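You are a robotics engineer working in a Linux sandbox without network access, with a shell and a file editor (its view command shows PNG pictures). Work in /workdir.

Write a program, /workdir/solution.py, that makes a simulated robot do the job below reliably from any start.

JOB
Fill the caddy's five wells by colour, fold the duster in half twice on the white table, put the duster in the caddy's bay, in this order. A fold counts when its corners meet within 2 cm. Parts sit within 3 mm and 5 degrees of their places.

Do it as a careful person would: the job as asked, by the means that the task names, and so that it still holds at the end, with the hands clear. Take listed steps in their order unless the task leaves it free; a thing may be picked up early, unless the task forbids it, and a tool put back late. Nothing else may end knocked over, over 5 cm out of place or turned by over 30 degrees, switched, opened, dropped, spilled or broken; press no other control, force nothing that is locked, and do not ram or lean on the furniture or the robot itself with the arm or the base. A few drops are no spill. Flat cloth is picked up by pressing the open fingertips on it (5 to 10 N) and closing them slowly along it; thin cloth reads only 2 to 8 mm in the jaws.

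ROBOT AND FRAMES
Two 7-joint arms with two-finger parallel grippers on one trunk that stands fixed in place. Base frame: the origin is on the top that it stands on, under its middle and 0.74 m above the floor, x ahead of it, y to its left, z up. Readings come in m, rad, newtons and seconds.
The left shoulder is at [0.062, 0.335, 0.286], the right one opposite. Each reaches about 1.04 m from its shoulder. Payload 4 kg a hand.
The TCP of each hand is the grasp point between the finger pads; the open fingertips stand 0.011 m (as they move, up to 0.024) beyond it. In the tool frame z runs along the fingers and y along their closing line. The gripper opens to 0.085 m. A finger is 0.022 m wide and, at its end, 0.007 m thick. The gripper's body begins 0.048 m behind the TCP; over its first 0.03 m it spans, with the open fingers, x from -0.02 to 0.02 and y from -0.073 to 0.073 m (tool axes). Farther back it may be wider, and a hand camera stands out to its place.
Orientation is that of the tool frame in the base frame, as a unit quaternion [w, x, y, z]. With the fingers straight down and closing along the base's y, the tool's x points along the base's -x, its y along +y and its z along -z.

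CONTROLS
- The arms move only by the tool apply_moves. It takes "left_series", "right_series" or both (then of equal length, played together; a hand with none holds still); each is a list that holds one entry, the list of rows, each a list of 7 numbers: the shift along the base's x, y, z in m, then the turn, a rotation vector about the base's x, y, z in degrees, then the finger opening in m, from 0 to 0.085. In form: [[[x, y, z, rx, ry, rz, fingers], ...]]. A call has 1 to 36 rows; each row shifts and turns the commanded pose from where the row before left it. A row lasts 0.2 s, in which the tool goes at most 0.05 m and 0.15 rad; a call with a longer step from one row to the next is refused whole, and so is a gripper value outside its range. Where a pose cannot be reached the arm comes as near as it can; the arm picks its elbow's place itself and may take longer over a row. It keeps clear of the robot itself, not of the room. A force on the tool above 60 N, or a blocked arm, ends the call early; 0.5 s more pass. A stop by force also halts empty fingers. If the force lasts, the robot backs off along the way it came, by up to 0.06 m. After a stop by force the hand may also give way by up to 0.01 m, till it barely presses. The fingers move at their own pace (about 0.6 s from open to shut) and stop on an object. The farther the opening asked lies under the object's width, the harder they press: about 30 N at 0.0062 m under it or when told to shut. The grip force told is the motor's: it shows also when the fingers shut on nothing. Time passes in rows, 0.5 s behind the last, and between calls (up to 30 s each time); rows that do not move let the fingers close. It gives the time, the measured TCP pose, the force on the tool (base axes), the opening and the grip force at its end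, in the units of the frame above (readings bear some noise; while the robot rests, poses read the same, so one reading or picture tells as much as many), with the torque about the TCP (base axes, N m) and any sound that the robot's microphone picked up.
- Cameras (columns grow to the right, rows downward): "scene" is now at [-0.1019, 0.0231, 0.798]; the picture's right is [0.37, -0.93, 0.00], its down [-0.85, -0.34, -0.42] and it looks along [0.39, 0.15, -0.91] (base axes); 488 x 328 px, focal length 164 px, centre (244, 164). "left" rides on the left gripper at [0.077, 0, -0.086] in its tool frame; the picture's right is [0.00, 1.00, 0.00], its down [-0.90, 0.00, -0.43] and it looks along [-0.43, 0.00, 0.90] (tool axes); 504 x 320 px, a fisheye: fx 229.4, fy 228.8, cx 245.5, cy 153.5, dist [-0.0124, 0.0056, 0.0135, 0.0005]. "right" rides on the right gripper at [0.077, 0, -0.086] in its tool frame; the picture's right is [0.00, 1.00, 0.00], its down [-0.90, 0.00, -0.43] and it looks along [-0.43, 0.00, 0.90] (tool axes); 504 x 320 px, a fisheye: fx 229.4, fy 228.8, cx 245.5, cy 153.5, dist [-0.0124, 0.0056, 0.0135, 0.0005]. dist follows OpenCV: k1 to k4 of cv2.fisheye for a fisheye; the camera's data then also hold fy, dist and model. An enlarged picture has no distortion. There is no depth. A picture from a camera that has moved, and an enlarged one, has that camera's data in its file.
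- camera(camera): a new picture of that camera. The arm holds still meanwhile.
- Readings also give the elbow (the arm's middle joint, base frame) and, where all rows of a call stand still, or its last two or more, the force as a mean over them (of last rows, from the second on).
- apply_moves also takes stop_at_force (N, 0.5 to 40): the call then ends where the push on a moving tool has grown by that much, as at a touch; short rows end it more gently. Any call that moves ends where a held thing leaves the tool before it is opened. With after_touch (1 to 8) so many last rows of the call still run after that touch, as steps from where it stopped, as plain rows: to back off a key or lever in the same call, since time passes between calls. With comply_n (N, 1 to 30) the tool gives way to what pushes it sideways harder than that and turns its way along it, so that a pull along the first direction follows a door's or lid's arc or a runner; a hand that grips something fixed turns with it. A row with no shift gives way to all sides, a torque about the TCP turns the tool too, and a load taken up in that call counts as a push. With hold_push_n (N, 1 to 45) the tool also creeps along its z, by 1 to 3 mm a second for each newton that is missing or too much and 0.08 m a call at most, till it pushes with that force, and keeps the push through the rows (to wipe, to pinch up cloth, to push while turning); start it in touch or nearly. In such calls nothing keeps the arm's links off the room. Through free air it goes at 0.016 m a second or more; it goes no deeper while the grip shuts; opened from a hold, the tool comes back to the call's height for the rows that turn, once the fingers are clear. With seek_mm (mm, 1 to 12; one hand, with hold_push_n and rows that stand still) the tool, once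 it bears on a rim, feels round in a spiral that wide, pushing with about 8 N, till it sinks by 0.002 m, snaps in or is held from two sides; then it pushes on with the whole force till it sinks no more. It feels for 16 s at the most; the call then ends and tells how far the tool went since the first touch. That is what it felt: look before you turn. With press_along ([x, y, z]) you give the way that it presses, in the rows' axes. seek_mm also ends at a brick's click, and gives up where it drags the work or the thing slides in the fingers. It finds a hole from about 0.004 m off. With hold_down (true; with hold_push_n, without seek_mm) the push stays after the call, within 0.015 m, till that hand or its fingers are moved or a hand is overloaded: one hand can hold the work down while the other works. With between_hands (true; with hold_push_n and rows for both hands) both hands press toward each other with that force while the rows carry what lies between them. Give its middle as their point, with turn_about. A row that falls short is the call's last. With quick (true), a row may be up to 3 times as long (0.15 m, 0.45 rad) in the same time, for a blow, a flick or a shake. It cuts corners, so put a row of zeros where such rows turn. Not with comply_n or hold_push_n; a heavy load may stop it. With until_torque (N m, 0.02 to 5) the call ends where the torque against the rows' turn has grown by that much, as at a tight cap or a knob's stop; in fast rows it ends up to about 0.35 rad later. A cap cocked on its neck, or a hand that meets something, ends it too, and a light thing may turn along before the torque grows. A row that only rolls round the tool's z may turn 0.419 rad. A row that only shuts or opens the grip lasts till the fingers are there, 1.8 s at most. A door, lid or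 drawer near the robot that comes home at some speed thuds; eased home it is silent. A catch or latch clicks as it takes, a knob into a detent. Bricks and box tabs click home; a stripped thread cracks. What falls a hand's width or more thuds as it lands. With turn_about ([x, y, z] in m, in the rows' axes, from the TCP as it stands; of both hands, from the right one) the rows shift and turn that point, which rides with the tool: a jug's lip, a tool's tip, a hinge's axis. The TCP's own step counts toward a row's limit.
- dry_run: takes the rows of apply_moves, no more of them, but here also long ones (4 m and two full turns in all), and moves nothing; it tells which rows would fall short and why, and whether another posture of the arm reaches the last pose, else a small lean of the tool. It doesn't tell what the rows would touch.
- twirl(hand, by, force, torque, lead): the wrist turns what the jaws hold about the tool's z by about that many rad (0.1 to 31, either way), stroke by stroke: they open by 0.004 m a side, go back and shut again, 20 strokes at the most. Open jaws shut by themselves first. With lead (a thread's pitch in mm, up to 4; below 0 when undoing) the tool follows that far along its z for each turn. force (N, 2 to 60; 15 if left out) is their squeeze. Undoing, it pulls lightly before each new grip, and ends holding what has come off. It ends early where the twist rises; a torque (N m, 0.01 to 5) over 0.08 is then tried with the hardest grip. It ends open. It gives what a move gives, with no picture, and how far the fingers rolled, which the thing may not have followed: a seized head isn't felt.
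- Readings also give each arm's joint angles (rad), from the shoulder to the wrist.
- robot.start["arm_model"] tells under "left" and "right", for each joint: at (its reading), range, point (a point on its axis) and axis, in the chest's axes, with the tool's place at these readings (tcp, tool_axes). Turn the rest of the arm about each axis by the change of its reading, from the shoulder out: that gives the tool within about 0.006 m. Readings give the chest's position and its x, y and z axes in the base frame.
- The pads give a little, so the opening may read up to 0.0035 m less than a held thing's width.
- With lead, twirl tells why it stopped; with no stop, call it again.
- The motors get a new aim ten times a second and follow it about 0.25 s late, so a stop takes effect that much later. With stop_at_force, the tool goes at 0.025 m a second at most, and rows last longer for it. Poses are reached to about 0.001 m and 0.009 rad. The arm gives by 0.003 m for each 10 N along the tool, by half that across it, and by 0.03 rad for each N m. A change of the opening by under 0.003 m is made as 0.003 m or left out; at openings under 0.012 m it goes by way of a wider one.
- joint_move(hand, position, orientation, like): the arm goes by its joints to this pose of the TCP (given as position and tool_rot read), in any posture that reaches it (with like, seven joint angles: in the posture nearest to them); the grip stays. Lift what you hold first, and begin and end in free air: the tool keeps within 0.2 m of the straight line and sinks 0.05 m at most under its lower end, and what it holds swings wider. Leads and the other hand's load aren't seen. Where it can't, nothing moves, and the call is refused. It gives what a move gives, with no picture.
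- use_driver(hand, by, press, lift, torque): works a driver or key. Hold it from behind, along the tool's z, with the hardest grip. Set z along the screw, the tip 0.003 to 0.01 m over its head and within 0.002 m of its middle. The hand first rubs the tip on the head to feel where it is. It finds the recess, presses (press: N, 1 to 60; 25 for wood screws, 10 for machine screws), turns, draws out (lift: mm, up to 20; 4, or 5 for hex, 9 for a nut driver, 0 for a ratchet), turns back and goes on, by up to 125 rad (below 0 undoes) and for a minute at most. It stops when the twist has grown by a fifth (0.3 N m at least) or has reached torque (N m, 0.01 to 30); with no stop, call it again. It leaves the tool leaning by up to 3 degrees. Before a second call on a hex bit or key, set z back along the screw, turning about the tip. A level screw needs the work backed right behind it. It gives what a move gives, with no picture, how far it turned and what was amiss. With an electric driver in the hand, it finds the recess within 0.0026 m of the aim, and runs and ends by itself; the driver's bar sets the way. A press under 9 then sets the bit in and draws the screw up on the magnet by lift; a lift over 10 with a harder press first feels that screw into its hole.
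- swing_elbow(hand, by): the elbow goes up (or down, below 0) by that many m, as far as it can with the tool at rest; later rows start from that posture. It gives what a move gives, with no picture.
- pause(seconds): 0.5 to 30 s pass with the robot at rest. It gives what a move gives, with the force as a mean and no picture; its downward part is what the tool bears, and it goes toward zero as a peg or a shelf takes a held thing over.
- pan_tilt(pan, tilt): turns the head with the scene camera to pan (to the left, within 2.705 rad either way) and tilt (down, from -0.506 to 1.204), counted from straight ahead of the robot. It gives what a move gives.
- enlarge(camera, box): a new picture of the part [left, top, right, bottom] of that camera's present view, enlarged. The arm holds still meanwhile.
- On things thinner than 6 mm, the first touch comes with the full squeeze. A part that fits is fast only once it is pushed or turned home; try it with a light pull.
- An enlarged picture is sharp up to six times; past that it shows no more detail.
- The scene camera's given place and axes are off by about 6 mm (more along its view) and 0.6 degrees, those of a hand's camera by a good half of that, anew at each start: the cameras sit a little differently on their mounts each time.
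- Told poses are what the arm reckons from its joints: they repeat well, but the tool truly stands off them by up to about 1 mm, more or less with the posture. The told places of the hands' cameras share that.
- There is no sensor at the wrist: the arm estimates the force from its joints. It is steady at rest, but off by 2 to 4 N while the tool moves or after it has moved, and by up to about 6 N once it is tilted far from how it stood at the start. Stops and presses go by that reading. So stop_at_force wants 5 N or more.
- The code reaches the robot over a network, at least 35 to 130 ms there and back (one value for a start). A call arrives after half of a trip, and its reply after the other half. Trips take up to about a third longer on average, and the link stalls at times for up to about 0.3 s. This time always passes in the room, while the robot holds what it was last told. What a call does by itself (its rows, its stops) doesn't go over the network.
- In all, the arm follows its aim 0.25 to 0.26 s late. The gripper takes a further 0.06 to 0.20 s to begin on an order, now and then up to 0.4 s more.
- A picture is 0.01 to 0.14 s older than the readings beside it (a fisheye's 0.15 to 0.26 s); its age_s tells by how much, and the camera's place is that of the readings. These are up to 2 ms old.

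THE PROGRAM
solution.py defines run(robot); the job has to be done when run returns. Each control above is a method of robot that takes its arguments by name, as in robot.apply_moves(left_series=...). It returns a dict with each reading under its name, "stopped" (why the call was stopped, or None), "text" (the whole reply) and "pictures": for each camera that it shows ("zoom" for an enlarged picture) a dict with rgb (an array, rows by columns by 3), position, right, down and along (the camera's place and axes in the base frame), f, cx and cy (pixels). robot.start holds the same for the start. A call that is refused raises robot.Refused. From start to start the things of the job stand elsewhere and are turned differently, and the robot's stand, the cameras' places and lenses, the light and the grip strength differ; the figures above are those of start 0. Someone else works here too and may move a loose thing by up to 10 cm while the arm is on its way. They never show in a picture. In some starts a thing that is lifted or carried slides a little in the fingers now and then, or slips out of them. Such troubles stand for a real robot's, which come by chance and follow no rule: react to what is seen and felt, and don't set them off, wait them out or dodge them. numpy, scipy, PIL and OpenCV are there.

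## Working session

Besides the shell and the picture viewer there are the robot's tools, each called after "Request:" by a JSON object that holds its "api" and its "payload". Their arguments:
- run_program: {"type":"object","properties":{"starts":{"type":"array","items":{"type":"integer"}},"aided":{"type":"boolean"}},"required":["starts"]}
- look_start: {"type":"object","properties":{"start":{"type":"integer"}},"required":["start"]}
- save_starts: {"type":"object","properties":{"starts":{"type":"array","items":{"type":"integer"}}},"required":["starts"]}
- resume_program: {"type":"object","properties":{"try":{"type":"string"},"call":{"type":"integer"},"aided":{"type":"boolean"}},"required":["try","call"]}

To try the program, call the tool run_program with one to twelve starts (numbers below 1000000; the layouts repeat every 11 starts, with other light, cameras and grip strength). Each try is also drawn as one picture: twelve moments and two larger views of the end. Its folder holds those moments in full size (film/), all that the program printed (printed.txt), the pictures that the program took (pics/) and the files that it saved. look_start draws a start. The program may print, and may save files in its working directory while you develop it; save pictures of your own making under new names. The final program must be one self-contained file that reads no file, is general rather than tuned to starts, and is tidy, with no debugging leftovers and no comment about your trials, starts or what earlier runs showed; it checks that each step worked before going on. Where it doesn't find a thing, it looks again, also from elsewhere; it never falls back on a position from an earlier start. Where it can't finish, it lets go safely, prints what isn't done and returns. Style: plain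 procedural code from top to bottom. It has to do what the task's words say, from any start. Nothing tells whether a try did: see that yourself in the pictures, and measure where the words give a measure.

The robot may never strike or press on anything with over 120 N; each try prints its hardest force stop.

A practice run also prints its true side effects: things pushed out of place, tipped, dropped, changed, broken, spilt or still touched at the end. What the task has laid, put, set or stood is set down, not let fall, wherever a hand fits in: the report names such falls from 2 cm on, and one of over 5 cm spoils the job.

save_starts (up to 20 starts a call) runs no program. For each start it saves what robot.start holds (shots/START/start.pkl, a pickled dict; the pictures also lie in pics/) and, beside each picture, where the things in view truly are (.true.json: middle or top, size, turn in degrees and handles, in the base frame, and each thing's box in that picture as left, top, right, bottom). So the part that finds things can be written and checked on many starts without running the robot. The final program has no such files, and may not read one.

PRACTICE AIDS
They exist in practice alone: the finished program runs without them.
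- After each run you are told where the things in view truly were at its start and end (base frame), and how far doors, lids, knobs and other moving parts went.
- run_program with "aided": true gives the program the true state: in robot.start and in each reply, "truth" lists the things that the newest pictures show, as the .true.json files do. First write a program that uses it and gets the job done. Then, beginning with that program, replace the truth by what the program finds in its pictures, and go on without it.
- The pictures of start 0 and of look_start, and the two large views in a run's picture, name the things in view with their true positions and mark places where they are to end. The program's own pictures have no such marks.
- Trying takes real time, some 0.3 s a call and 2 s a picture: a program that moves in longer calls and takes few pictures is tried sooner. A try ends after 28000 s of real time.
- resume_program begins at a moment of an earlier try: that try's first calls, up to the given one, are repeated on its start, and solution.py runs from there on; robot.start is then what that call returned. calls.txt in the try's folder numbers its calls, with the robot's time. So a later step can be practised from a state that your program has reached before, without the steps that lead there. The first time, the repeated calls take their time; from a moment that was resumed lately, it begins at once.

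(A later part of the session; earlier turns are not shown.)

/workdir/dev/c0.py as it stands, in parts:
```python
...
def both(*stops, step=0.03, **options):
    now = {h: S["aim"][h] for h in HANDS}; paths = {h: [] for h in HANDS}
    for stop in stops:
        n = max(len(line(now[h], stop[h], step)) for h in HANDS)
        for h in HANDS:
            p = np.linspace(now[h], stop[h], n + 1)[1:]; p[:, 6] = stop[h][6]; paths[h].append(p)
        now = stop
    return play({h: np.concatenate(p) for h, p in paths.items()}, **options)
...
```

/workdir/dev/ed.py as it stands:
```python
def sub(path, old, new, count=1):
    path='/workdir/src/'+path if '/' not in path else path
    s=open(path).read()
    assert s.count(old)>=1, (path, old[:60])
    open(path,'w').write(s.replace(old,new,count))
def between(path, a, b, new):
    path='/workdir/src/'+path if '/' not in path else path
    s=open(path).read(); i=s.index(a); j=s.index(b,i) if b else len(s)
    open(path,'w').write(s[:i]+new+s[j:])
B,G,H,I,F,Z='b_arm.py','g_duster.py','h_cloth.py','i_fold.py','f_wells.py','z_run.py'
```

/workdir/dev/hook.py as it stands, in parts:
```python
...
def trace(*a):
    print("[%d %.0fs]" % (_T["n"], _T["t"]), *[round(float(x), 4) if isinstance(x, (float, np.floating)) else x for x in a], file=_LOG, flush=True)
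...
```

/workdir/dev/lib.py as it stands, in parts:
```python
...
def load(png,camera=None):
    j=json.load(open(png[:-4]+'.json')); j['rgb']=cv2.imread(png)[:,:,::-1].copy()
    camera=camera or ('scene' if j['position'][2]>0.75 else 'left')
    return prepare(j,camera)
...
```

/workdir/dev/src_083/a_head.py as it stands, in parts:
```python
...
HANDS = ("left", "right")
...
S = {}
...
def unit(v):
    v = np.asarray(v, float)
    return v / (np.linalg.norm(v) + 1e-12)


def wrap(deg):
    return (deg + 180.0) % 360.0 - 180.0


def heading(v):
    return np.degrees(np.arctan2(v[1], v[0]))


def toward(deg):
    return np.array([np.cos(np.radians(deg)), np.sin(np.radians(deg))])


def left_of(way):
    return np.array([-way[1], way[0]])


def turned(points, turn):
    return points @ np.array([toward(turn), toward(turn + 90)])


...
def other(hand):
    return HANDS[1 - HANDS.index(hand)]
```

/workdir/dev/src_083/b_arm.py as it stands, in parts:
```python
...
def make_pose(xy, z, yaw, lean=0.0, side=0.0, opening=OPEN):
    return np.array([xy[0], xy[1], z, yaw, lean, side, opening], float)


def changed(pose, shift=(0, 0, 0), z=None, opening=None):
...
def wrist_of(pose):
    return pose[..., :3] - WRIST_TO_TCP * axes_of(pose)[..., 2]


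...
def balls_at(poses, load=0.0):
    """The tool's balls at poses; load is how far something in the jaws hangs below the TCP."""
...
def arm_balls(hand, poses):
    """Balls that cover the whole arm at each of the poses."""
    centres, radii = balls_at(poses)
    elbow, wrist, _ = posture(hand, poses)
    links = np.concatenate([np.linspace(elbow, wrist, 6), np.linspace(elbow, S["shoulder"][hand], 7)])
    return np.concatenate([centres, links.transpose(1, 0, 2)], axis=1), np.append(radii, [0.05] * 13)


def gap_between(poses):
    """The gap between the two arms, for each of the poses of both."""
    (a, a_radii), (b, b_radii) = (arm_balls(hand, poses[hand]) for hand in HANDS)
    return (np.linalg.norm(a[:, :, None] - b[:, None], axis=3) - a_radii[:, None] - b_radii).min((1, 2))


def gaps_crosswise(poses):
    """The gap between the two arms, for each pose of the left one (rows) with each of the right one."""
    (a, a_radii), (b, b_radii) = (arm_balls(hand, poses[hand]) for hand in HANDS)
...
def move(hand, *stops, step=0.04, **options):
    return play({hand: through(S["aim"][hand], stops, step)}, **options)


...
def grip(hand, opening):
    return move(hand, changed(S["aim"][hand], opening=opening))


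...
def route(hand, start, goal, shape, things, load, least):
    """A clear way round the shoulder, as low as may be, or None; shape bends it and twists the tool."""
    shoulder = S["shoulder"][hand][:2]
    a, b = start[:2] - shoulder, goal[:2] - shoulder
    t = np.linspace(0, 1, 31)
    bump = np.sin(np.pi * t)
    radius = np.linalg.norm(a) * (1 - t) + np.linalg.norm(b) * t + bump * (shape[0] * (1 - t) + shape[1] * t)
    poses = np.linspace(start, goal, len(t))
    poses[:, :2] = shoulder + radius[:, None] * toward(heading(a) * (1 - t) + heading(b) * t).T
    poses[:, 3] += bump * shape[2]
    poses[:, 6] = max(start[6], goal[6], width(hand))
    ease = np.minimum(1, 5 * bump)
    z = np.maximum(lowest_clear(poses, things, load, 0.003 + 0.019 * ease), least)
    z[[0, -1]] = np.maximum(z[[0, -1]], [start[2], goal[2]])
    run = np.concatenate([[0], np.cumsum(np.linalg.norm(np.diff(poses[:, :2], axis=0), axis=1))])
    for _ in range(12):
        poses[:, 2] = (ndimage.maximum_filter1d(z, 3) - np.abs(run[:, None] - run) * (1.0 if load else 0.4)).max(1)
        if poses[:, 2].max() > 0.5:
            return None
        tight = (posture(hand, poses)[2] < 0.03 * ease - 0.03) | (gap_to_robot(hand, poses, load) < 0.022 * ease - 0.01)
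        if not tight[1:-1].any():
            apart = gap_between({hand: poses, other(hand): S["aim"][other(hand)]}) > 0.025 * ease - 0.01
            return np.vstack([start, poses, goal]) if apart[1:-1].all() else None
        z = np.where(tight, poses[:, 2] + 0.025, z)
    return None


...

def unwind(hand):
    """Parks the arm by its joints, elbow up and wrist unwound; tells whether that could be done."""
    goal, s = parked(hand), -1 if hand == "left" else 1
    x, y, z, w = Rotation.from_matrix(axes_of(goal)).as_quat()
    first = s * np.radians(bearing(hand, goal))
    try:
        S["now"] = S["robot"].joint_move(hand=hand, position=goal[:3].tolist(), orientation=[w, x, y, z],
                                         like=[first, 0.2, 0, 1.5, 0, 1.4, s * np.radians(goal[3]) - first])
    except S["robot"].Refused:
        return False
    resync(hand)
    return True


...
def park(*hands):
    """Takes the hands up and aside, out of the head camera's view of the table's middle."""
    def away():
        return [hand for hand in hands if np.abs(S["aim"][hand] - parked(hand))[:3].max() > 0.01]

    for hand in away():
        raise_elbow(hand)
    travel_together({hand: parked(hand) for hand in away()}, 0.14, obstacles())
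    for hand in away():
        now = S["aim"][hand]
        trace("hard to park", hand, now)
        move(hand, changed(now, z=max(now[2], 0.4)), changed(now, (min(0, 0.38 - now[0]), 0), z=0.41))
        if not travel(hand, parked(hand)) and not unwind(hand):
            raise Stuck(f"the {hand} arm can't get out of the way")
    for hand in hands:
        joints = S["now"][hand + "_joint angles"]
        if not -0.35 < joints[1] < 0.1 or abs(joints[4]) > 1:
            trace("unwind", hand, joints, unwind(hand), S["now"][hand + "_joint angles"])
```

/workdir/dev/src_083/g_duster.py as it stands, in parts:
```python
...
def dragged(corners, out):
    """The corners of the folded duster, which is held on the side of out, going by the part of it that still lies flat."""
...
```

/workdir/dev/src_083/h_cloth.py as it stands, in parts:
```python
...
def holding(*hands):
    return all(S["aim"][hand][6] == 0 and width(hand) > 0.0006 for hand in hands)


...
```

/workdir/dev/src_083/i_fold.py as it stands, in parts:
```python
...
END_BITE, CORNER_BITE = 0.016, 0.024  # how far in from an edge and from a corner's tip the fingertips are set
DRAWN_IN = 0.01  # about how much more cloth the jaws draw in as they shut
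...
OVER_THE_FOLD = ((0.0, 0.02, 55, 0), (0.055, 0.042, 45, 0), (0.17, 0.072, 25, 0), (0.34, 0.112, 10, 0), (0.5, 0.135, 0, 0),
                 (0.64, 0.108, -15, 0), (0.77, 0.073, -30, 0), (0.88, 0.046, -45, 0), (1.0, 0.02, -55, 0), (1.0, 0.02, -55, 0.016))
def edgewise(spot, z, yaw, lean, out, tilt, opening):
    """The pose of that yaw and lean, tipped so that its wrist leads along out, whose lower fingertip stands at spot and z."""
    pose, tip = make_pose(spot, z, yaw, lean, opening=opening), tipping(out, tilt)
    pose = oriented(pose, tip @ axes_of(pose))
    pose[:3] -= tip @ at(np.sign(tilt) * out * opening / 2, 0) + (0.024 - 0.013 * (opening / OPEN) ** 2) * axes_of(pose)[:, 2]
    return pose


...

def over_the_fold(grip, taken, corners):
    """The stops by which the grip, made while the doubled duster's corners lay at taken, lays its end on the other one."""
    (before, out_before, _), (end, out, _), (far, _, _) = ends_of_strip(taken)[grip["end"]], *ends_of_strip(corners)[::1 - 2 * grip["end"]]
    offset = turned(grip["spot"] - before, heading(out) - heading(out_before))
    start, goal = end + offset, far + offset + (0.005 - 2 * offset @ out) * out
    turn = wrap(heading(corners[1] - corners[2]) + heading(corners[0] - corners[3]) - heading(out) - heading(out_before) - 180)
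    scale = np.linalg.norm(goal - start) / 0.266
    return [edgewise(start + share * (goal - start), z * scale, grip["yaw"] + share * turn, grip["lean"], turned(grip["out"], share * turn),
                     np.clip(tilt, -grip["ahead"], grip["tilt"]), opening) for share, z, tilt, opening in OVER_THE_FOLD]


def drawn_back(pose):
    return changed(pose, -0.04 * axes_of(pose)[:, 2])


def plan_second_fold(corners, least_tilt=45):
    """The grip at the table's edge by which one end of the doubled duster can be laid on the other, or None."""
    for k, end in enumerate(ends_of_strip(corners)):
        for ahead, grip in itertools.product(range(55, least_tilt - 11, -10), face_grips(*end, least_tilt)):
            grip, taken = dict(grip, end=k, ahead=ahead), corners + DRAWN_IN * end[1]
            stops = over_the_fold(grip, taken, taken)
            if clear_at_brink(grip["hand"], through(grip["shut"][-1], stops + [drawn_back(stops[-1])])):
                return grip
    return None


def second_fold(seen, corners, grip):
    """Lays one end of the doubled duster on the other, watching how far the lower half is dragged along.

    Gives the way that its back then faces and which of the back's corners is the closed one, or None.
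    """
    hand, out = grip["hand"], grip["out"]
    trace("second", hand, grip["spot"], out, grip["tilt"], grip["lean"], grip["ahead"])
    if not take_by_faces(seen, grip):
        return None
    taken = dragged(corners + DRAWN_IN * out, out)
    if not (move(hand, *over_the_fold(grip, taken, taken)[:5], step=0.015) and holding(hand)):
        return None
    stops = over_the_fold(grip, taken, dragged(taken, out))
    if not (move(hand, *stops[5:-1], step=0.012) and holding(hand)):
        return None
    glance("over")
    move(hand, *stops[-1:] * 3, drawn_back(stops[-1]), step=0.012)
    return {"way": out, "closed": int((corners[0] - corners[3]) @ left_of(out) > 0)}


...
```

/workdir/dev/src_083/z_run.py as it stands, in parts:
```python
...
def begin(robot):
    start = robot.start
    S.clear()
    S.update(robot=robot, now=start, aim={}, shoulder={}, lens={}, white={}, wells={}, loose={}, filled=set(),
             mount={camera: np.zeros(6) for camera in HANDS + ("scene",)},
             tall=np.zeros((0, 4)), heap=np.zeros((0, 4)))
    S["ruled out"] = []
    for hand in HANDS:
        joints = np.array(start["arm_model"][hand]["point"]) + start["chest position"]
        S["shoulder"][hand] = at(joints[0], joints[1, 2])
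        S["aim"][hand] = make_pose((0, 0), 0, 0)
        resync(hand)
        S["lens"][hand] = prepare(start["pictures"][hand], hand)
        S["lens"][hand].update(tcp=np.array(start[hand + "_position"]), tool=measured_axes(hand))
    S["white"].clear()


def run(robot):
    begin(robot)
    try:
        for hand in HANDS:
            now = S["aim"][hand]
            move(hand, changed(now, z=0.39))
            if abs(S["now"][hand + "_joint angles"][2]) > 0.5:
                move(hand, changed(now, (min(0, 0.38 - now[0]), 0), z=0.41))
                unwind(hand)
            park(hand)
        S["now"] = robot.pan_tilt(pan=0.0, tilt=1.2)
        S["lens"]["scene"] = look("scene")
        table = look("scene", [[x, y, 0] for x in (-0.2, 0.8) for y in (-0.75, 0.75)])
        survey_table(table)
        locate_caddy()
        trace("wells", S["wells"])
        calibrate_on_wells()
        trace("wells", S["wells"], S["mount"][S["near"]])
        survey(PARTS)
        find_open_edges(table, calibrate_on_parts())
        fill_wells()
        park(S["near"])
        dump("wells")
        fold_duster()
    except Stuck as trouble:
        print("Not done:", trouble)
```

```bash
cd /workdir && cat > /tmp/e1.py <<'EOF'
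exec(open('/workdir/dev/ed.py').read())
sub(B, '''    ease = np.minimum(1, 5 * bump)
    z = np''', '''    ease = np.minimum(1, 5 * bump)
    if S["wall"]:
        centres, radii = balls_at(poses)
        poses[1:-1, 0] -= np.maximum((centres[..., 0] + radii).max(1) + 0.005 + 0.019 * ease - S["edge"], 0)[1:-1]
    z = np''')
sub(B, '''def gap_between(poses):
    """The gap between the two arms, for each of the poses of both."""
    (a, a_radii), (b, b_radii) = (arm_balls(hand, poses[hand]) for hand in HANDS)
    return (np.linalg.norm(a[:, :, None] - b[:, None], axis=3) - a_radii[:, None] - b_radii).min((1, 2))
''', '''def gap_between(poses):
    """The gap between the two arms, for each of the poses of both; none where one would lie across the other."""
    (a, a_radii), (b, b_radii) = (arm_balls(hand, poses[hand]) for hand in HANDS)
    gaps = (np.linalg.norm(a[:, :, None] - b[:, None], axis=3) - a_radii[:, None] - b_radii).min((1, 2))
    wrists = [wrist_of(poses[hand]) for hand in HANDS]
    swapped = [wrap(heading((wrists[0] - shoulder).T) - heading((wrists[1] - shoulder).T)) < 0 for shoulder in S["shoulder"].values()]
    return np.where(swapped[0] & swapped[1], -1, gaps)
''')
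sub(B, '''def unwind(hand):
    """Parks the arm by its joints, elbow up and wrist unwound; tells whether that could be done."""
''', '''def draw_in(hand):
    """Lifts the hand and draws it in before its shoulder, where the arm has room to swing."""
    now, shoulder = S["aim"][hand], S["shoulder"][hand][:2]
    move(hand, changed(now, z=max(now[2], 0.33)))
    move(hand, make_pose(shoulder + 0.36 * toward(np.clip(heading(now[:2] - shoulder), -35, 35)), 0.39, now[3], opening=now[6]))


def unwind(hand):
    """Parks the arm by its joints, elbow up and wrist unwound; tells whether that could be done."""
''')
sub(B, '''        now = S["aim"][hand]
        trace("hard to park", hand, now)
        move(hand, changed(now, z=max(now[2], 0.4)), changed(now, (min(0, 0.38 - now[0]), 0), z=0.41))
        if not''', '''        trace("hard to park", hand, S["aim"][hand])
        draw_in(hand)
    for hand in away():
        if not''')
sub(Z, '''             tall=np.zeros((0, 4)), heap=np.zeros((0, 4)))
''', '''             tall=np.zeros((0, 4)), heap=np.zeros((0, 4)), wall=True, edge=0.58)
''')
EOF
python3 /tmp/e1.py; grep -h "left_position\|right_position" -r start0/*.txt 2>/dev/null | head; python3 - <<'EOF'
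import pickle,glob,numpy as np
np.set_printoptions(precision=2,suppress=True,linewidth=200)
for f in sorted(glob.glob('/workdir/shots/*/start.pkl'),key=lambda f:int(f.split('/')[-2]))[:40]:
    s=pickle.load(open(f,'rb')); print(f.split('/')[-2],np.array(s['left_position']),np.array(s['left_tool_rot']),round(s['left_joint angles'][2],2),np.array(s['right_position']),np.array(s['right_tool_rot']),round(s['right_joint angles'][2],2))
EOF
```

```text
0 [0.39 0.49 0.32] [0. 0. 1. 0.] 0.93 [ 0.38 -0.02  0.26] [0. 0. 1. 0.] -0.04
1 [0.41 0.36 0.29] [0. 0. 1. 0.] 1.25 [ 0.38 -0.01  0.28] [0. 0. 1. 0.] -0.04
2 [ 0.37 -0.04  0.27] [0. 0. 1. 0.] -0.33 [ 0.43 -0.45  0.3 ] [0. 0. 1. 0.] 1.05
3 [0.49 0.43 0.27] [0. 0. 1. 0.] 1.22 [ 0.38 -0.01  0.25] [-0.  0.  1.  0.] -0.02
4 [0.43 0.55 0.35] [0. 0. 1. 0.] 0.56 [0.37 0.05 0.29] [0. 0. 1. 0.] 0.03
5 [0.49 0.42 0.35] [0. 0. 1. 0.] 1.27 [0.38 0.02 0.24] [0. 0. 1. 0.] -0.01
6 [0.46 0.39 0.33] [ 0.  0.  1. -0.] 1.19 [ 0.46 -0.06  0.25] [0. 0. 1. 0.] -0.36
7 [0.49 0.41 0.27] [0. 0. 1. 0.] 1.07 [ 0.38 -0.02  0.3 ] [0. 0. 1. 0.] -0.06
8 [ 0.54 -0.02  0.33] [0. 0. 1. 0.] -0.15 [ 0.4  -0.6   0.35] [ 0. -0.  1.  0.] 0.38
9 [0.46 0.59 0.24] [0. 0. 1. 0.] 0.44 [0.37 0.07 0.33] [-0.  0.  1.  0.] 0.01
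10 [ 0.45 -0.07  0.35] [0. 0. 1. 0.] 0.07 [ 0.44 -0.53  0.34] [-0. -0.  1.  0.] 0.7
```

```bash
cd /workdir && cat > /tmp/e2.py <<'EOF'
exec(open('/workdir/dev/ed.py').read())
between(Z, '''            now = S["aim"][hand]
            move(hand, changed(now, z=0.39))''', '''            park(hand)
        S["now"] = robot.pan''', '''            draw_in(hand)
            if abs(S["now"][hand + "_joint angles"][2]) > 0.5:
                unwind(hand)
''')
between(I, 'def over_the_fold(', 'def drawn_back(', '''def over_the_fold(grip, corners):
    """The stops by which the grip lays its end of the doubled duster, which lies at corners, on the other one."""
    near, far = corners[[2, 3]][::1 - 2 * grip["end"]]
    out = unit(near - far)
    start, goal = (corner + grip["inside"] * left_of(out) + bite * out for corner, bite in ((near, -END_BITE), (far, END_BITE)))
    turn = wrap(heading(corners[1] - corners[2]) + heading(corners[0] - corners[3]) - heading(out) - heading(grip["out"]) - 180)
    scale = np.linalg.norm(goal - start) / 0.266
    return [edgewise(start + share * (goal - start), z * scale, grip["yaw"] + share * turn, grip["lean"], turned(grip["out"], share * turn),
                     np.clip(tilt, -grip["ahead"], grip["tilt"]), opening) for share, z, tilt, opening in OVER_THE_FOLD]


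''')
EOF
python3 /tmp/e2.py; sed -n 18,36p src/z_run.py; grep -n "second\|refit\|TRUE\|neat\|slide" runs/083_start44/log.txt | tail -32 | cut -c1-250;  grep -n "second\|refit\|TRUE\|neat\|slide" runs/083_start52/log.txt | tail -32 | cut -c1-250
```

```text
def run(robot):
    begin(robot)
    try:
        for hand in HANDS:
            draw_in(hand)
            if abs(S["now"][hand + "_joint angles"][2]) > 0.5:
                unwind(hand)
            park(hand)
        S["now"] = robot.pan_tilt(pan=0.0, tilt=1.2)
        S["lens"]["scene"] = look("scene")
        table = look("scene", [[x, y, 0] for x in (-0.2, 0.8) for y in (-0.75, 0.75)])
        survey_table(table)
        locate_caddy()
        trace("wells", S["wells"])
        calibrate_on_wells()
        trace("wells", S["wells"], S["mount"][S["near"]])
        survey(PARTS)
111:[212 281s] TRUE 2 seen [[355, 19, 2], [307, 32, 4], [130, -142, 2], [280, -267, 1]] 0.41 dist [50, 195, 248, 277, 296, 300]
124:[242 350s] TRUE 3 seen [[364, -141, 8], [356, -76, 12], [203, 127, 2], [189, -88, 1]] 0.46 dist [66, 168, 183, 215, 254, 313]
133:[271 403s] TRUE 4 seen [[334, -147, 1], [403, -20, 6], [135, 144, 2], [139, -68, 1]] 0.59 dist [145, 210, 212, 268, 314, 353]
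144:[298 466s] TRUE 5 seen [[407, 175, 5], [162, 97, 2], [119, -142, 1], [423, -126, 10]] 0.96 dist [243, 257, 301, 305, 343, 428]
155:[325 525s] TRUE 6 seen [[392, -155, 4], [396, 156, 1], [114, 150, 1], [124, -142, 5]] 0.94 dist [268, 282, 292, 311, 403, 413]
162:[351 571s] TRUE 7 seen [[387, -155, 4], [385, 154, 1], [77, 156, 1], [82, -151, 5]] 1.0 dist [305, 307, 308, 309, 430, 439]
168:[369 600s] TRUE 8 seen [[372, -168, 4], [372, 144, 1], [61, 140, 1], [84, -163, 5]] 0.96 dist [288, 304, 311, 312, 421, 438]
173:[387 633s] TRUE 9 seen [[369, -174, 4], [363, 136, 1], [54, 132, 1], [57, -178, 7]] 0.99 dist [309, 310, 310, 312, 438, 439]
183:[410 677s] TRUE 10 seen [[396, -156, 9], [395, 155, 3], [393, 158, 1], [391, -159, 1]] 0.53 dist [4, 10, 311, 314, 314, 317]
184:[410 677s] neat 1 [0.3161 0.1558 0.3141 0.1569] 0.5217
186:[410 677s] slide right [ 0.3168 -0.0005] [ 0.3675 -0.3664] -1.1247
188:[425 702s] TRUE 11 seen [[443, -521, 1], [446, -210, 3], [444, -207, 1], [435, -517, -12]] 0.49 dist [4, 16, 308, 310, 311, 314]
189:[425 702s] refit [ 0.3677 -0.3642 -0.2809] [0.0003 0.0005 0.0014] [[0.289, -0.205], [0.29, -0.521], [0.446, -0.522], [0.445, -0.208]]
192:[425 702s] second right [ 0.3808 -0.508 ] [ 0.004 -1.   ] 55 0 55
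194:[430 709s] TRUE 12 under [[443, -521, 6], [446, -210, 3], [444, -207, 1], [434, -521, -5]] 0.49 dist [4, 14, 311, 311, 314, 314]
196:[433 713s] TRUE 13 taken [[443, -524, 7], [446, -212, 3], [444, -209, 1], [434, -525, -5]] 0.5 dist [4, 15, 312, 313, 315, 316]
197:[434 713s] TRUE 14 seen [[443, -524, 7], [446, -212, 3], [444, -209, 1], [434, -525, -5]] 0.5 dist [4, 15, 312, 313, 315, 316]
198:[434 713s] refit [ 0.3689 -0.3662  0.1344] [0.0005 0.0009 0.0023] [[0.289, -0.208], [0.292, -0.524], [0.448, -0.524], [0.446, -0.21]]
199:[436 718s] TRUE 15 seen [[440, -379, 155], [446, -215, 3], [444, -212, 1], [434, -385, 153]] 0.28 dist [4, 9, 224, 227, 227, 231]
200:[436 718s] refit [ 0.3685 -0.3685 -0.1898] [0.0004 0.0011 0.002 ] [[0.289, -0.21], [0.291, -0.526], [0.447, -0.526], [0.446, -0.212]]
201:[446 734s] TRUE 16 seen [[436, -212, 4], [447, -215, 3], [445, -212, 1], [431, -217, 15]] 0.26 dist [4, 9, 11, 13, 20, 20]
202:[446 734s] neat 2 [0.1613 0.1589 0.1555 0.1605] 0.2675
204:[446 734s] slide right [ 0.3661 -0.2898] [ 0.3721 -0.2317] -20.6297
207:[462 755s] TRUE 17 seen [[465, -187, -2], [472, -194, -10], [471, -190, -11], [461, -190, 11]] 0.26 dist [4, 11, 13, 14, 24, 24]
208:[462 755s] refit [ 0.3725 -0.2345  0.3301] [0.001  0.0019 0.0046] [[0.271, -0.282], [0.422, -0.338], [0.471, -0.187], [0.326, -0.131]]
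212:[467 764s] TRUE 18 under [[463, -188, 18], [472, -195, 18], [470, -192, 17], [457, -192, 22]] 0.26 dist [4, 8, 8, 11, 14, 16]
214:[470 767s] TRUE 19 taken [[465, -188, 22], [473, -196, 23], [471, -192, 22], [464, -190, 22]] 0.26 dist [2, 5, 7, 7, 11, 11]
215:[471 767s] TRUE 20 seen [[465, -188, 22], [473, -196, 23], [471, -192, 22], [464, -190, 22]] 0.26 dist [2, 5, 7, 7, 11, 11]
216:[471 767s] refit [ 0.3795 -0.2313 -1.5159] [0.0003 0.0007 0.0014] [[0.276, -0.276], [0.426, -0.336], [0.48, -0.186], [0.336, -0.127]]
220:[478 787s] TRUE 21 laid [[332, 588, 45], [341, 583, 47], [339, 586, 45], [331, 585, 44]] 0.26 dist [3, 4, 7, 8, 10, 11]
222:[484 795s] TRUE 22 seen [[341, 598, 10], [352, 595, 9], [351, 598, 7], [335, 591, 19]] 0.27 dist [4, 10, 11, 13, 20, 21]
224:[484 795s] neat 2 [0.1501 0.1602 0.1582 0.1547] 0.2643
223:[487 861s] TRUE 18 seen [[555, 412, 11], [242, 412, 8], [244, 111, 1], [552, 101, 1]] 0.98 dist [301, 308, 311, 313, 433, 439]
229:[505 894s] TRUE 19 seen [[555, 412, 11], [242, 415, 8], [242, 105, 2], [552, 101, 1]] 0.99 dist [310, 310, 311, 313, 439, 441]
240:[529 952s] TRUE 20 seen [[513, 404, 1], [507, 407, 14], [199, 407, 3], [198, 408, 1]] 0.49 dist [2, 15, 308, 309, 314, 315]
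241:[529 952s] neat 1 [0.318  0.1527 0.3156 0.1545] 0.5219
243:[529 952s] slide left [0.3578 0.3314] [0.3552 0.3138] -89.7071
245:[544 975s] TRUE 21 seen [[446, 175, 1], [447, 180, 15], [420, 472, -8], [419, 470, -16]] 0.5 dist [8, 15, 293, 294, 297, 298]
246:[544 975s] refit [0.3567 0.3214 5.3178] [0.0022 0.0045 0.0081] [[0.264, 0.473], [0.296, 0.156], [0.448, 0.171], [0.418, 0.485]]
249:[544 975s] second left [0.3559 0.4571] [-0.0966  0.9953] 55 0 55
251:[549 983s] TRUE 22 under [[446, 175, 1], [447, 180, 15], [417, 474, 0], [416, 476, -6]] 0.5 dist [6, 15, 296, 298, 300, 303]
253:[552 987s] TRUE 23 taken [[445, 174, 1], [447, 180, 15], [416, 480, 1], [413, 479, -11]] 0.5 dist [12, 15, 302, 302, 307, 307]
254:[553 987s] TRUE 24 seen [[445, 174, 1], [447, 180, 15], [416, 480, 1], [413, 479, -11]] 0.5 dist [12, 15, 302, 302, 307, 307]
255:[553 987s] refit [0.3524 0.3208 2.4316] [0.001  0.0033 0.0054] [[0.254, 0.468], [0.299, 0.153], [0.45, 0.175], [0.407, 0.487]]
256:[555 992s] TRUE 25 seen [[445, 173, 1], [446, 179, 15], [437, 342, 145], [437, 340, 138]] 0.31 dist [7, 15, 203, 209, 216, 222]
257:[555 992s] refit [ 0.3554  0.3219 -1.4526] [0.0008 0.0033 0.0044] [[0.26, 0.472], [0.298, 0.156], [0.449, 0.173], [0.414, 0.487]]
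259:[566 1010s] TRUE 26 seen [[444, 171, 1], [447, 174, 8], [458, 181, 5], [458, 194, 5]] 0.27 dist [8, 13, 13, 18, 23, 27]
260:[566 1010s] neat 2 [0.1613 0.1559 0.155  0.1617] 0.2799
262:[566 1010s] slide left [0.3663 0.242 ] [0.3701 0.393 ] 84.7566
265:[582 1033s] TRUE 27 seen [[450, 461, -1], [447, 465, 5], [441, 477, 0], [428, 478, 0]] 0.27 dist [8, 13, 14, 18, 24, 28]
266:[582 1033s] refit [ 0.3706  0.3877 -0.5593] [0.0012 0.0026 0.0039] [[0.29, 0.468], [0.293, 0.307], [0.449, 0.31], [0.451, 0.465]]
268:[582 1033s] slide left [0.3706 0.3877] [0.3701 0.393 ] 1.0255
270:[597 1051s] TRUE 28 seen [[448, 463, -8], [446, 469, -1], [439, 480, -8], [426, 482, -7]] 0.26 dist [9, 13, 15, 19, 25, 29]
271:[597 1051s] refit [ 0.3698  0.3919 -0.0227] [0.0011 0.0025 0.0043] [[0.288, 0.472], [0.293, 0.311], [0.448, 0.315], [0.45, 0.47]]
275:[602 1059s] TRUE 29 under [[448, 466, 1], [445, 470, 8], [437, 482, 17], [425, 482, 17]] 0.26 dist [9, 12, 17, 25, 25, 32]
277:[605 1062s] TRUE 30 taken [[447, 471, 2], [445, 472, 11], [438, 482, 24], [427, 483, 31]] 0.26 dist [9, 13, 18, 26, 29, 37]
278:[606 1062s] TRUE 31 seen [[447, 471, 2], [445, 472, 11], [438, 482, 24], [427, 483, 31]] 0.26 dist [9, 13, 18, 26, 29, 37]
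279:[606 1062s] refit [0.3722 0.3972 1.3882] [0.0012 0.0024 0.0043] [[0.289, 0.475], [0.297, 0.314], [0.453, 0.322], [0.45, 0.477]]
282:[614 1080s] TRUE 32 offered [[350, 2, 269], [334, -20, 285], [326, -2, 290], [323, 8, 285]] 0.1 dist [12, 20, 30, 32, 32, 32]
283:[615 1080s] TRUE 33 offered [[350, 2, 269], [334, -20, 285], [326, -2, 290], [323, 8, 285]] 0.1 dist [12, 20, 30, 32, 32, 32]
285:[619 1092s] TRUE 34 passed [[330, 3, 267], [329, -19, 281], [324, -1, 286], [322, 9, 282]] 0.11 dist [11, 18, 19, 20, 26, 29]
289:[628 1116s] TRUE 35 laid [[2, -610, 34], [10, -633, 43], [-7, -625, 43], [-13, -620, 35]] 0.23 dist [11, 18, 19, 20, 26, 28]
291:[634 1123s] TRUE 36 seen [[-4, -620, 16], [1, -643, 5], [-16, -634, 7], [-20, -629, 5]] 0.23 dist [7, 19, 21, 21, 25, 26]
293:[634 1123s] neat 2 [0.1582 0.1359 0.1515 0.1647] 0.2447
```

```bash
cd /workdir && cat > /tmp/e3.py <<'EOF'
exec(open('/workdir/dev/ed.py').read())
sub(I, '''            grip, taken = dict(grip, end=k, ahead=ahead), corners + DRAWN_IN * end[1]
            stops = over_the_fold(grip, taken, taken)
''', '''            grip = dict(grip, end=k, ahead=ahead, inside=(grip["spot"] - corners[2 + k]) @ left_of(end[1]))
            stops = over_the_fold(grip, corners)
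''')
between(I, '''    taken = dragged(corners + DRAWN_IN * out, out)
    if not (move(hand, *over''', '''    if not (move(hand, *stops[5:-1]''', '''    if not (move(hand, *over_the_fold(grip, corners)[1:5], step=0.015) and holding(hand)):
        return None
    stops = over_the_fold(grip, dragged(corners, out))
''')
EOF
python3 /tmp/e3.py; cat dev/mp.py; python3 dev/mp.py 3 520 083_start40:30 083_start44:22 083_start45:22 083_start47:29 083_start49:26 083_start52:36
```

```text
# montage of raw pictures: cols width DIR:1-5,7 ...
import sys,glob,cv2,numpy as np
cols,W=int(sys.argv[1]),int(sys.argv[2]); ims=[]
for spec in sys.argv[3:]:
    d,ks=spec.split(':')
    for part in ks.split(','):
        a,b=part.split('-') if '-' in part else (part,part)
        for k in range(int(a),int(b)+1):
            for f in glob.glob('/workdir/runs/%s/s%02d_*.png'%(d,k)):
                im=cv2.imread(f); s=min(W/im.shape[1],W*0.8/im.shape[0]); im=cv2.resize(im,None,fx=s,fy=s,interpolation=cv2.INTER_AREA)
                cv2.putText(im,d[9:]+' '+f.split('/')[-1][1:-4],(3,14),0,0.5,(255,0,0),1); ims.append(im)
H=max(i.shape[0] for i in ims); rows=-(-len(ims)//cols); m=np.zeros((rows*H,cols*W,3),np.uint8)
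for k,i in enumerate(ims): r,c=divmod(k,cols); m[r*H:r*H+i.shape[0],c*W:c*W+i.shape[1]]=i
cv2.imwrite('/workdir/pics/m.png',m)
```

View /workdir/pics/m.png

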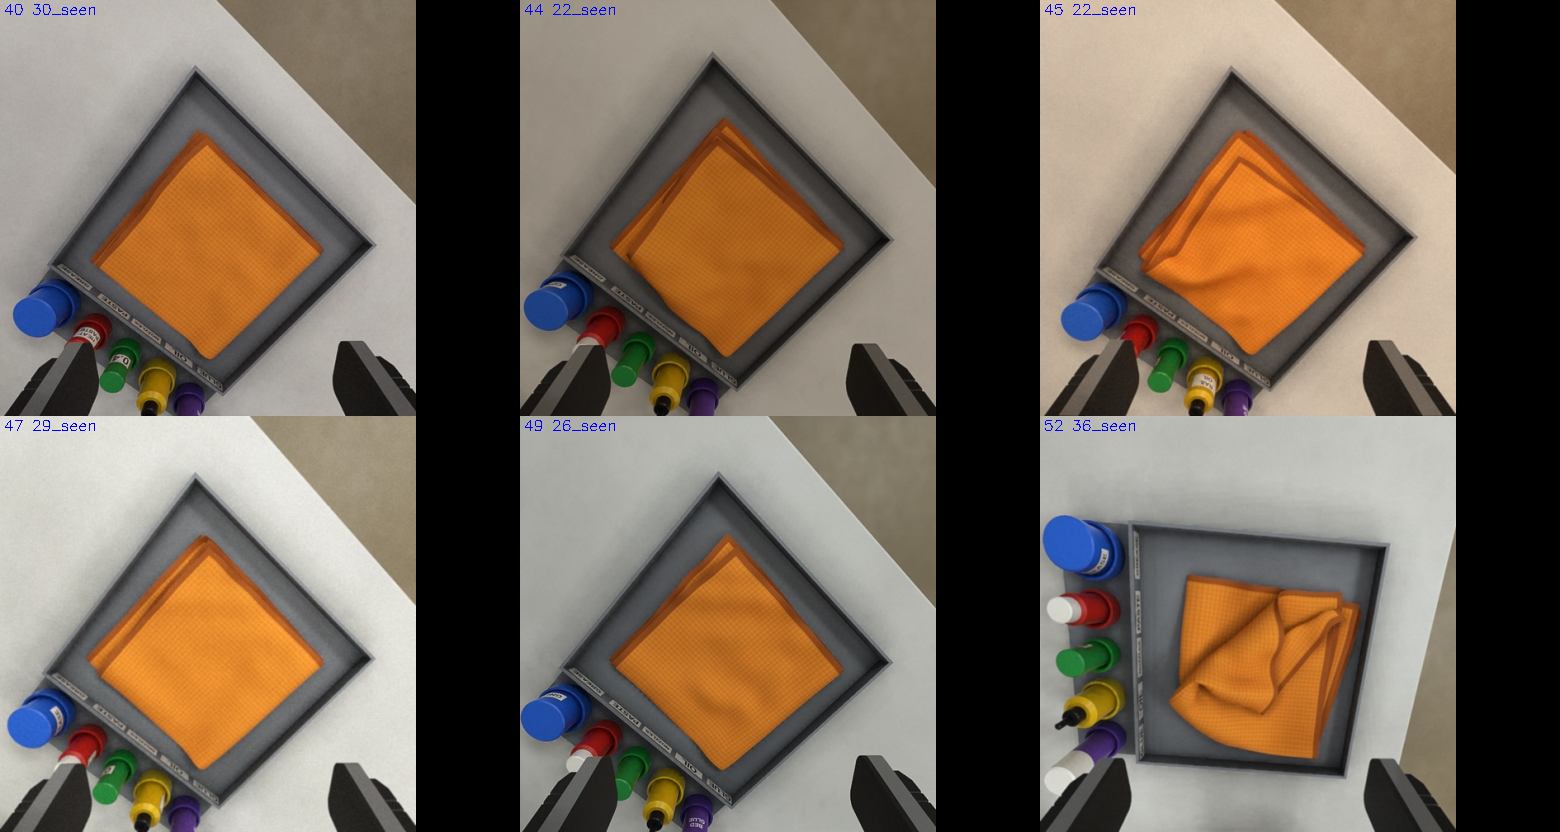

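```bash
cd /workdir && sed -i 's/over_the_fold(grip, corners)\[1:5\]/over_the_fold(grip, corners)[:5]/' src/i_fold.py && for s in 45 40 47 49; do grep "TRUE\|taken\|bite\|slide\|over the bay" runs/083_start$s/log.txt | tail -12 | cut -c1-200; echo; done; python3 dev/mp.py 4 400 083_start45:16-19,21 083_start44:18-19,21 083_start49:22-23,25  083_start47:26
```

```text
[499 751s] TRUE 15 seen [[435, -208, 1], [424, -393, 149], [435, -375, 157], [441, -212, 1]] 0.29 dist [7, 23, 226, 229, 234, 237]
[510 768s] TRUE 16 seen [[435, -208, 1], [432, -211, 7], [433, -200, 5], [440, -210, 2]] 0.26 dist [5, 7, 9, 9, 11, 13]
[510 768s] slide right [ 0.3592 -0.2835] [ 0.4172 -0.2224] -23.8372
[525 788s] TRUE 17 seen [[514, -182, -11], [514, -184, 4], [518, -174, 0], [517, -186, -10]] 0.27 dist [5, 11, 14, 14, 15, 16]
[530 797s] TRUE 18 under [[515, -184, 13], [498, -180, 11], [517, -176, 18], [518, -187, 15]] 0.27 dist [5, 10, 11, 18, 21, 22]
[532 801s] taken 0.0065
[533 801s] TRUE 19 taken [[516, -186, 18], [502, -179, 13], [515, -178, 27], [519, -188, 22]] 0.26 dist [5, 12, 12, 16, 19, 21]
[534 801s] TRUE 20 seen [[516, -186, 18], [502, -179, 13], [515, -178, 27], [519, -188, 22]] 0.26 dist [5, 12, 12, 16, 19, 21]
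[534 801s] bite 0.032
[538 815s] over the bay [0.7044 0.7098] 0.0049 [  0.3778   0.5991   0.0434 -34.0551 -10.5453 -45.993    0.    ]
[541 821s] TRUE 21 laid [[388, 588, 38], [373, 589, 32], [386, 595, 45], [392, 586, 41]] 0.26 dist [5, 10, 12, 16, 19, 21]
[547 829s] TRUE 22 seen [[399, 600, 5], [378, 591, 11], [395, 604, 9], [401, 597, 6]] 0.26 dist [4, 7, 10, 21, 24, 24]

[882 1464s] TRUE 23 seen [[438, -372, 154], [437, -218, 1], [439, -215, 6], [443, -370, 153]] 0.28 dist [5, 6, 214, 215, 216, 217]
[893 1482s] TRUE 24 seen [[442, -222, 8], [438, -216, 1], [441, -214, 6], [444, -219, 6]] 0.25 dist [4, 6, 6, 8, 8, 10]
[893 1482s] slide right [ 0.3687 -0.2921] [ 0.3706 -0.2299] -20.6542
[908 1503s] TRUE 25 seen [[463, -189, 5], [460, -184, -6], [465, -183, 2], [467, -188, 3]] 0.26 dist [5, 5, 7, 9, 12, 12]
[913 1513s] TRUE 26 under [[463, -189, 12], [460, -184, 8], [464, -183, 11], [466, -188, 10]] 0.26 dist [4, 5, 5, 6, 7, 7]
[915 1516s] taken 0.0071
[916 1516s] TRUE 27 taken [[468, -187, 16], [463, -184, 9], [468, -182, 13], [470, -187, 15]] 0.27 dist [2, 6, 6, 7, 9, 10]
[917 1516s] TRUE 28 seen [[468, -187, 16], [463, -184, 9], [468, -182, 13], [470, -187, 15]] 0.27 dist [2, 6, 6, 7, 9, 10]
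[917 1516s] bite 0.0282
[921 1531s] over the bay [0.6975 0.7166] 0.0041 [  0.3439   0.5932   0.0434 -33.4983 -10.5453 -45.993    0.    ]
[924 1536s] TRUE 29 laid [[350, 584, 40], [344, 586, 34], [347, 590, 40], [351, 585, 40]] 0.26 dist [1, 6, 7, 8, 9, 9]
[930 1544s] TRUE 30 seen [[356, 588, 12], [354, 596, 5], [356, 598, 9], [358, 591, 10]] 0.27 dist [4, 5, 7, 8, 10, 11]

[556 952s] TRUE 22 seen [[439, -212, 1], [431, -396, 148], [441, -360, 149], [442, -215, 13]] 0.3 dist [13, 37, 199, 209, 226, 236]
[566 968s] TRUE 23 seen [[439, -212, 1], [438, -219, 13], [442, -217, 13], [442, -214, 13]] 0.26 dist [3, 4, 6, 13, 13, 14]
[566 968s] slide right [ 0.3656 -0.2881] [ 0.3709 -0.2289] -21.8582
[581 988s] TRUE 24 seen [[462, -187, -15], [466, -193, 7], [470, -193, 6], [472, -190, 3]] 0.27 dist [4, 5, 8, 21, 23, 23]
[586 998s] TRUE 25 under [[464, -187, 15], [462, -195, 22], [466, -195, 23], [465, -191, 25]] 0.27 dist [4, 5, 6, 11, 11, 11]
[588 1003s] taken 0.0048
[589 1003s] TRUE 26 taken [[466, -188, 20], [467, -193, 23], [471, -194, 24], [472, -187, 26]] 0.26 dist [4, 6, 7, 8, 9, 9]
[590 1003s] TRUE 27 seen [[466, -188, 20], [467, -193, 23], [471, -194, 24], [472, -187, 26]] 0.26 dist [4, 6, 7, 8, 9, 9]
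[590 1003s] bite 0.0321
[594 1017s] over the bay [0.7055 0.7087] 0.0044 [  0.3291   0.5896   0.0434 -34.1448 -10.5453 -45.993    0.    ]
[597 1023s] TRUE 28 laid [[334, 588, 44], [337, 582, 46], [341, 584, 48], [339, 590, 51]] 0.25 dist [5, 7, 7, 9, 9, 10]
[603 1030s] TRUE 29 seen [[349, 603, 5], [345, 590, 16], [350, 594, 17], [350, 598, 20]] 0.26 dist [5, 6, 10, 15, 16, 17]

[518 882s] TRUE 19 seen [[437, -364, 164], [441, -217, 6], [435, -211, 1], [411, -405, 146]] 0.3 dist [10, 52, 216, 224, 236, 243]
[528 898s] TRUE 20 seen [[439, -205, 4], [439, -212, 2], [435, -211, 1], [436, -217, 12]] 0.26 dist [4, 7, 8, 12, 13, 15]
[528 898s] slide right [ 0.3623 -0.2866] [ 0.3721 -0.2293] -23.4879
[543 918s] TRUE 21 seen [[473, -185, -2], [469, -191, -4], [466, -189, -6], [466, -195, 8]] 0.27 dist [4, 7, 9, 13, 15, 16]
[548 928s] TRUE 22 under [[474, -187, 16], [468, -193, 12], [466, -189, 11], [464, -196, 17]] 0.27 dist [5, 7, 9, 9, 10, 13]
[550 932s] taken 0.0048
[551 932s] TRUE 23 taken [[473, -188, 26], [469, -194, 20], [467, -190, 18], [469, -195, 22]] 0.26 dist [2, 5, 7, 9, 9, 10]
[552 932s] TRUE 24 seen [[473, -188, 26], [469, -194, 20], [467, -190, 18], [469, -195, 22]] 0.26 dist [2, 5, 7, 9, 9, 10]
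[552 932s] bite 0.0284
[556 946s] over the bay [0.7043 0.7099] 0.0039 [  0.3333   0.5958   0.0434 -34.0413 -10.5453 -45.993    0.    ]
[559 952s] TRUE 25 laid [[345, 591, 47], [344, 586, 41], [341, 588, 39], [345, 583, 42]] 0.25 dist [3, 4, 7, 8, 9, 9]
[565 959s] TRUE 26 seen [[354, 602, 9], [354, 596, 7], [353, 598, 5], [352, 589, 15]] 0.26 dist [3, 6, 6, 11, 13, 14]
```

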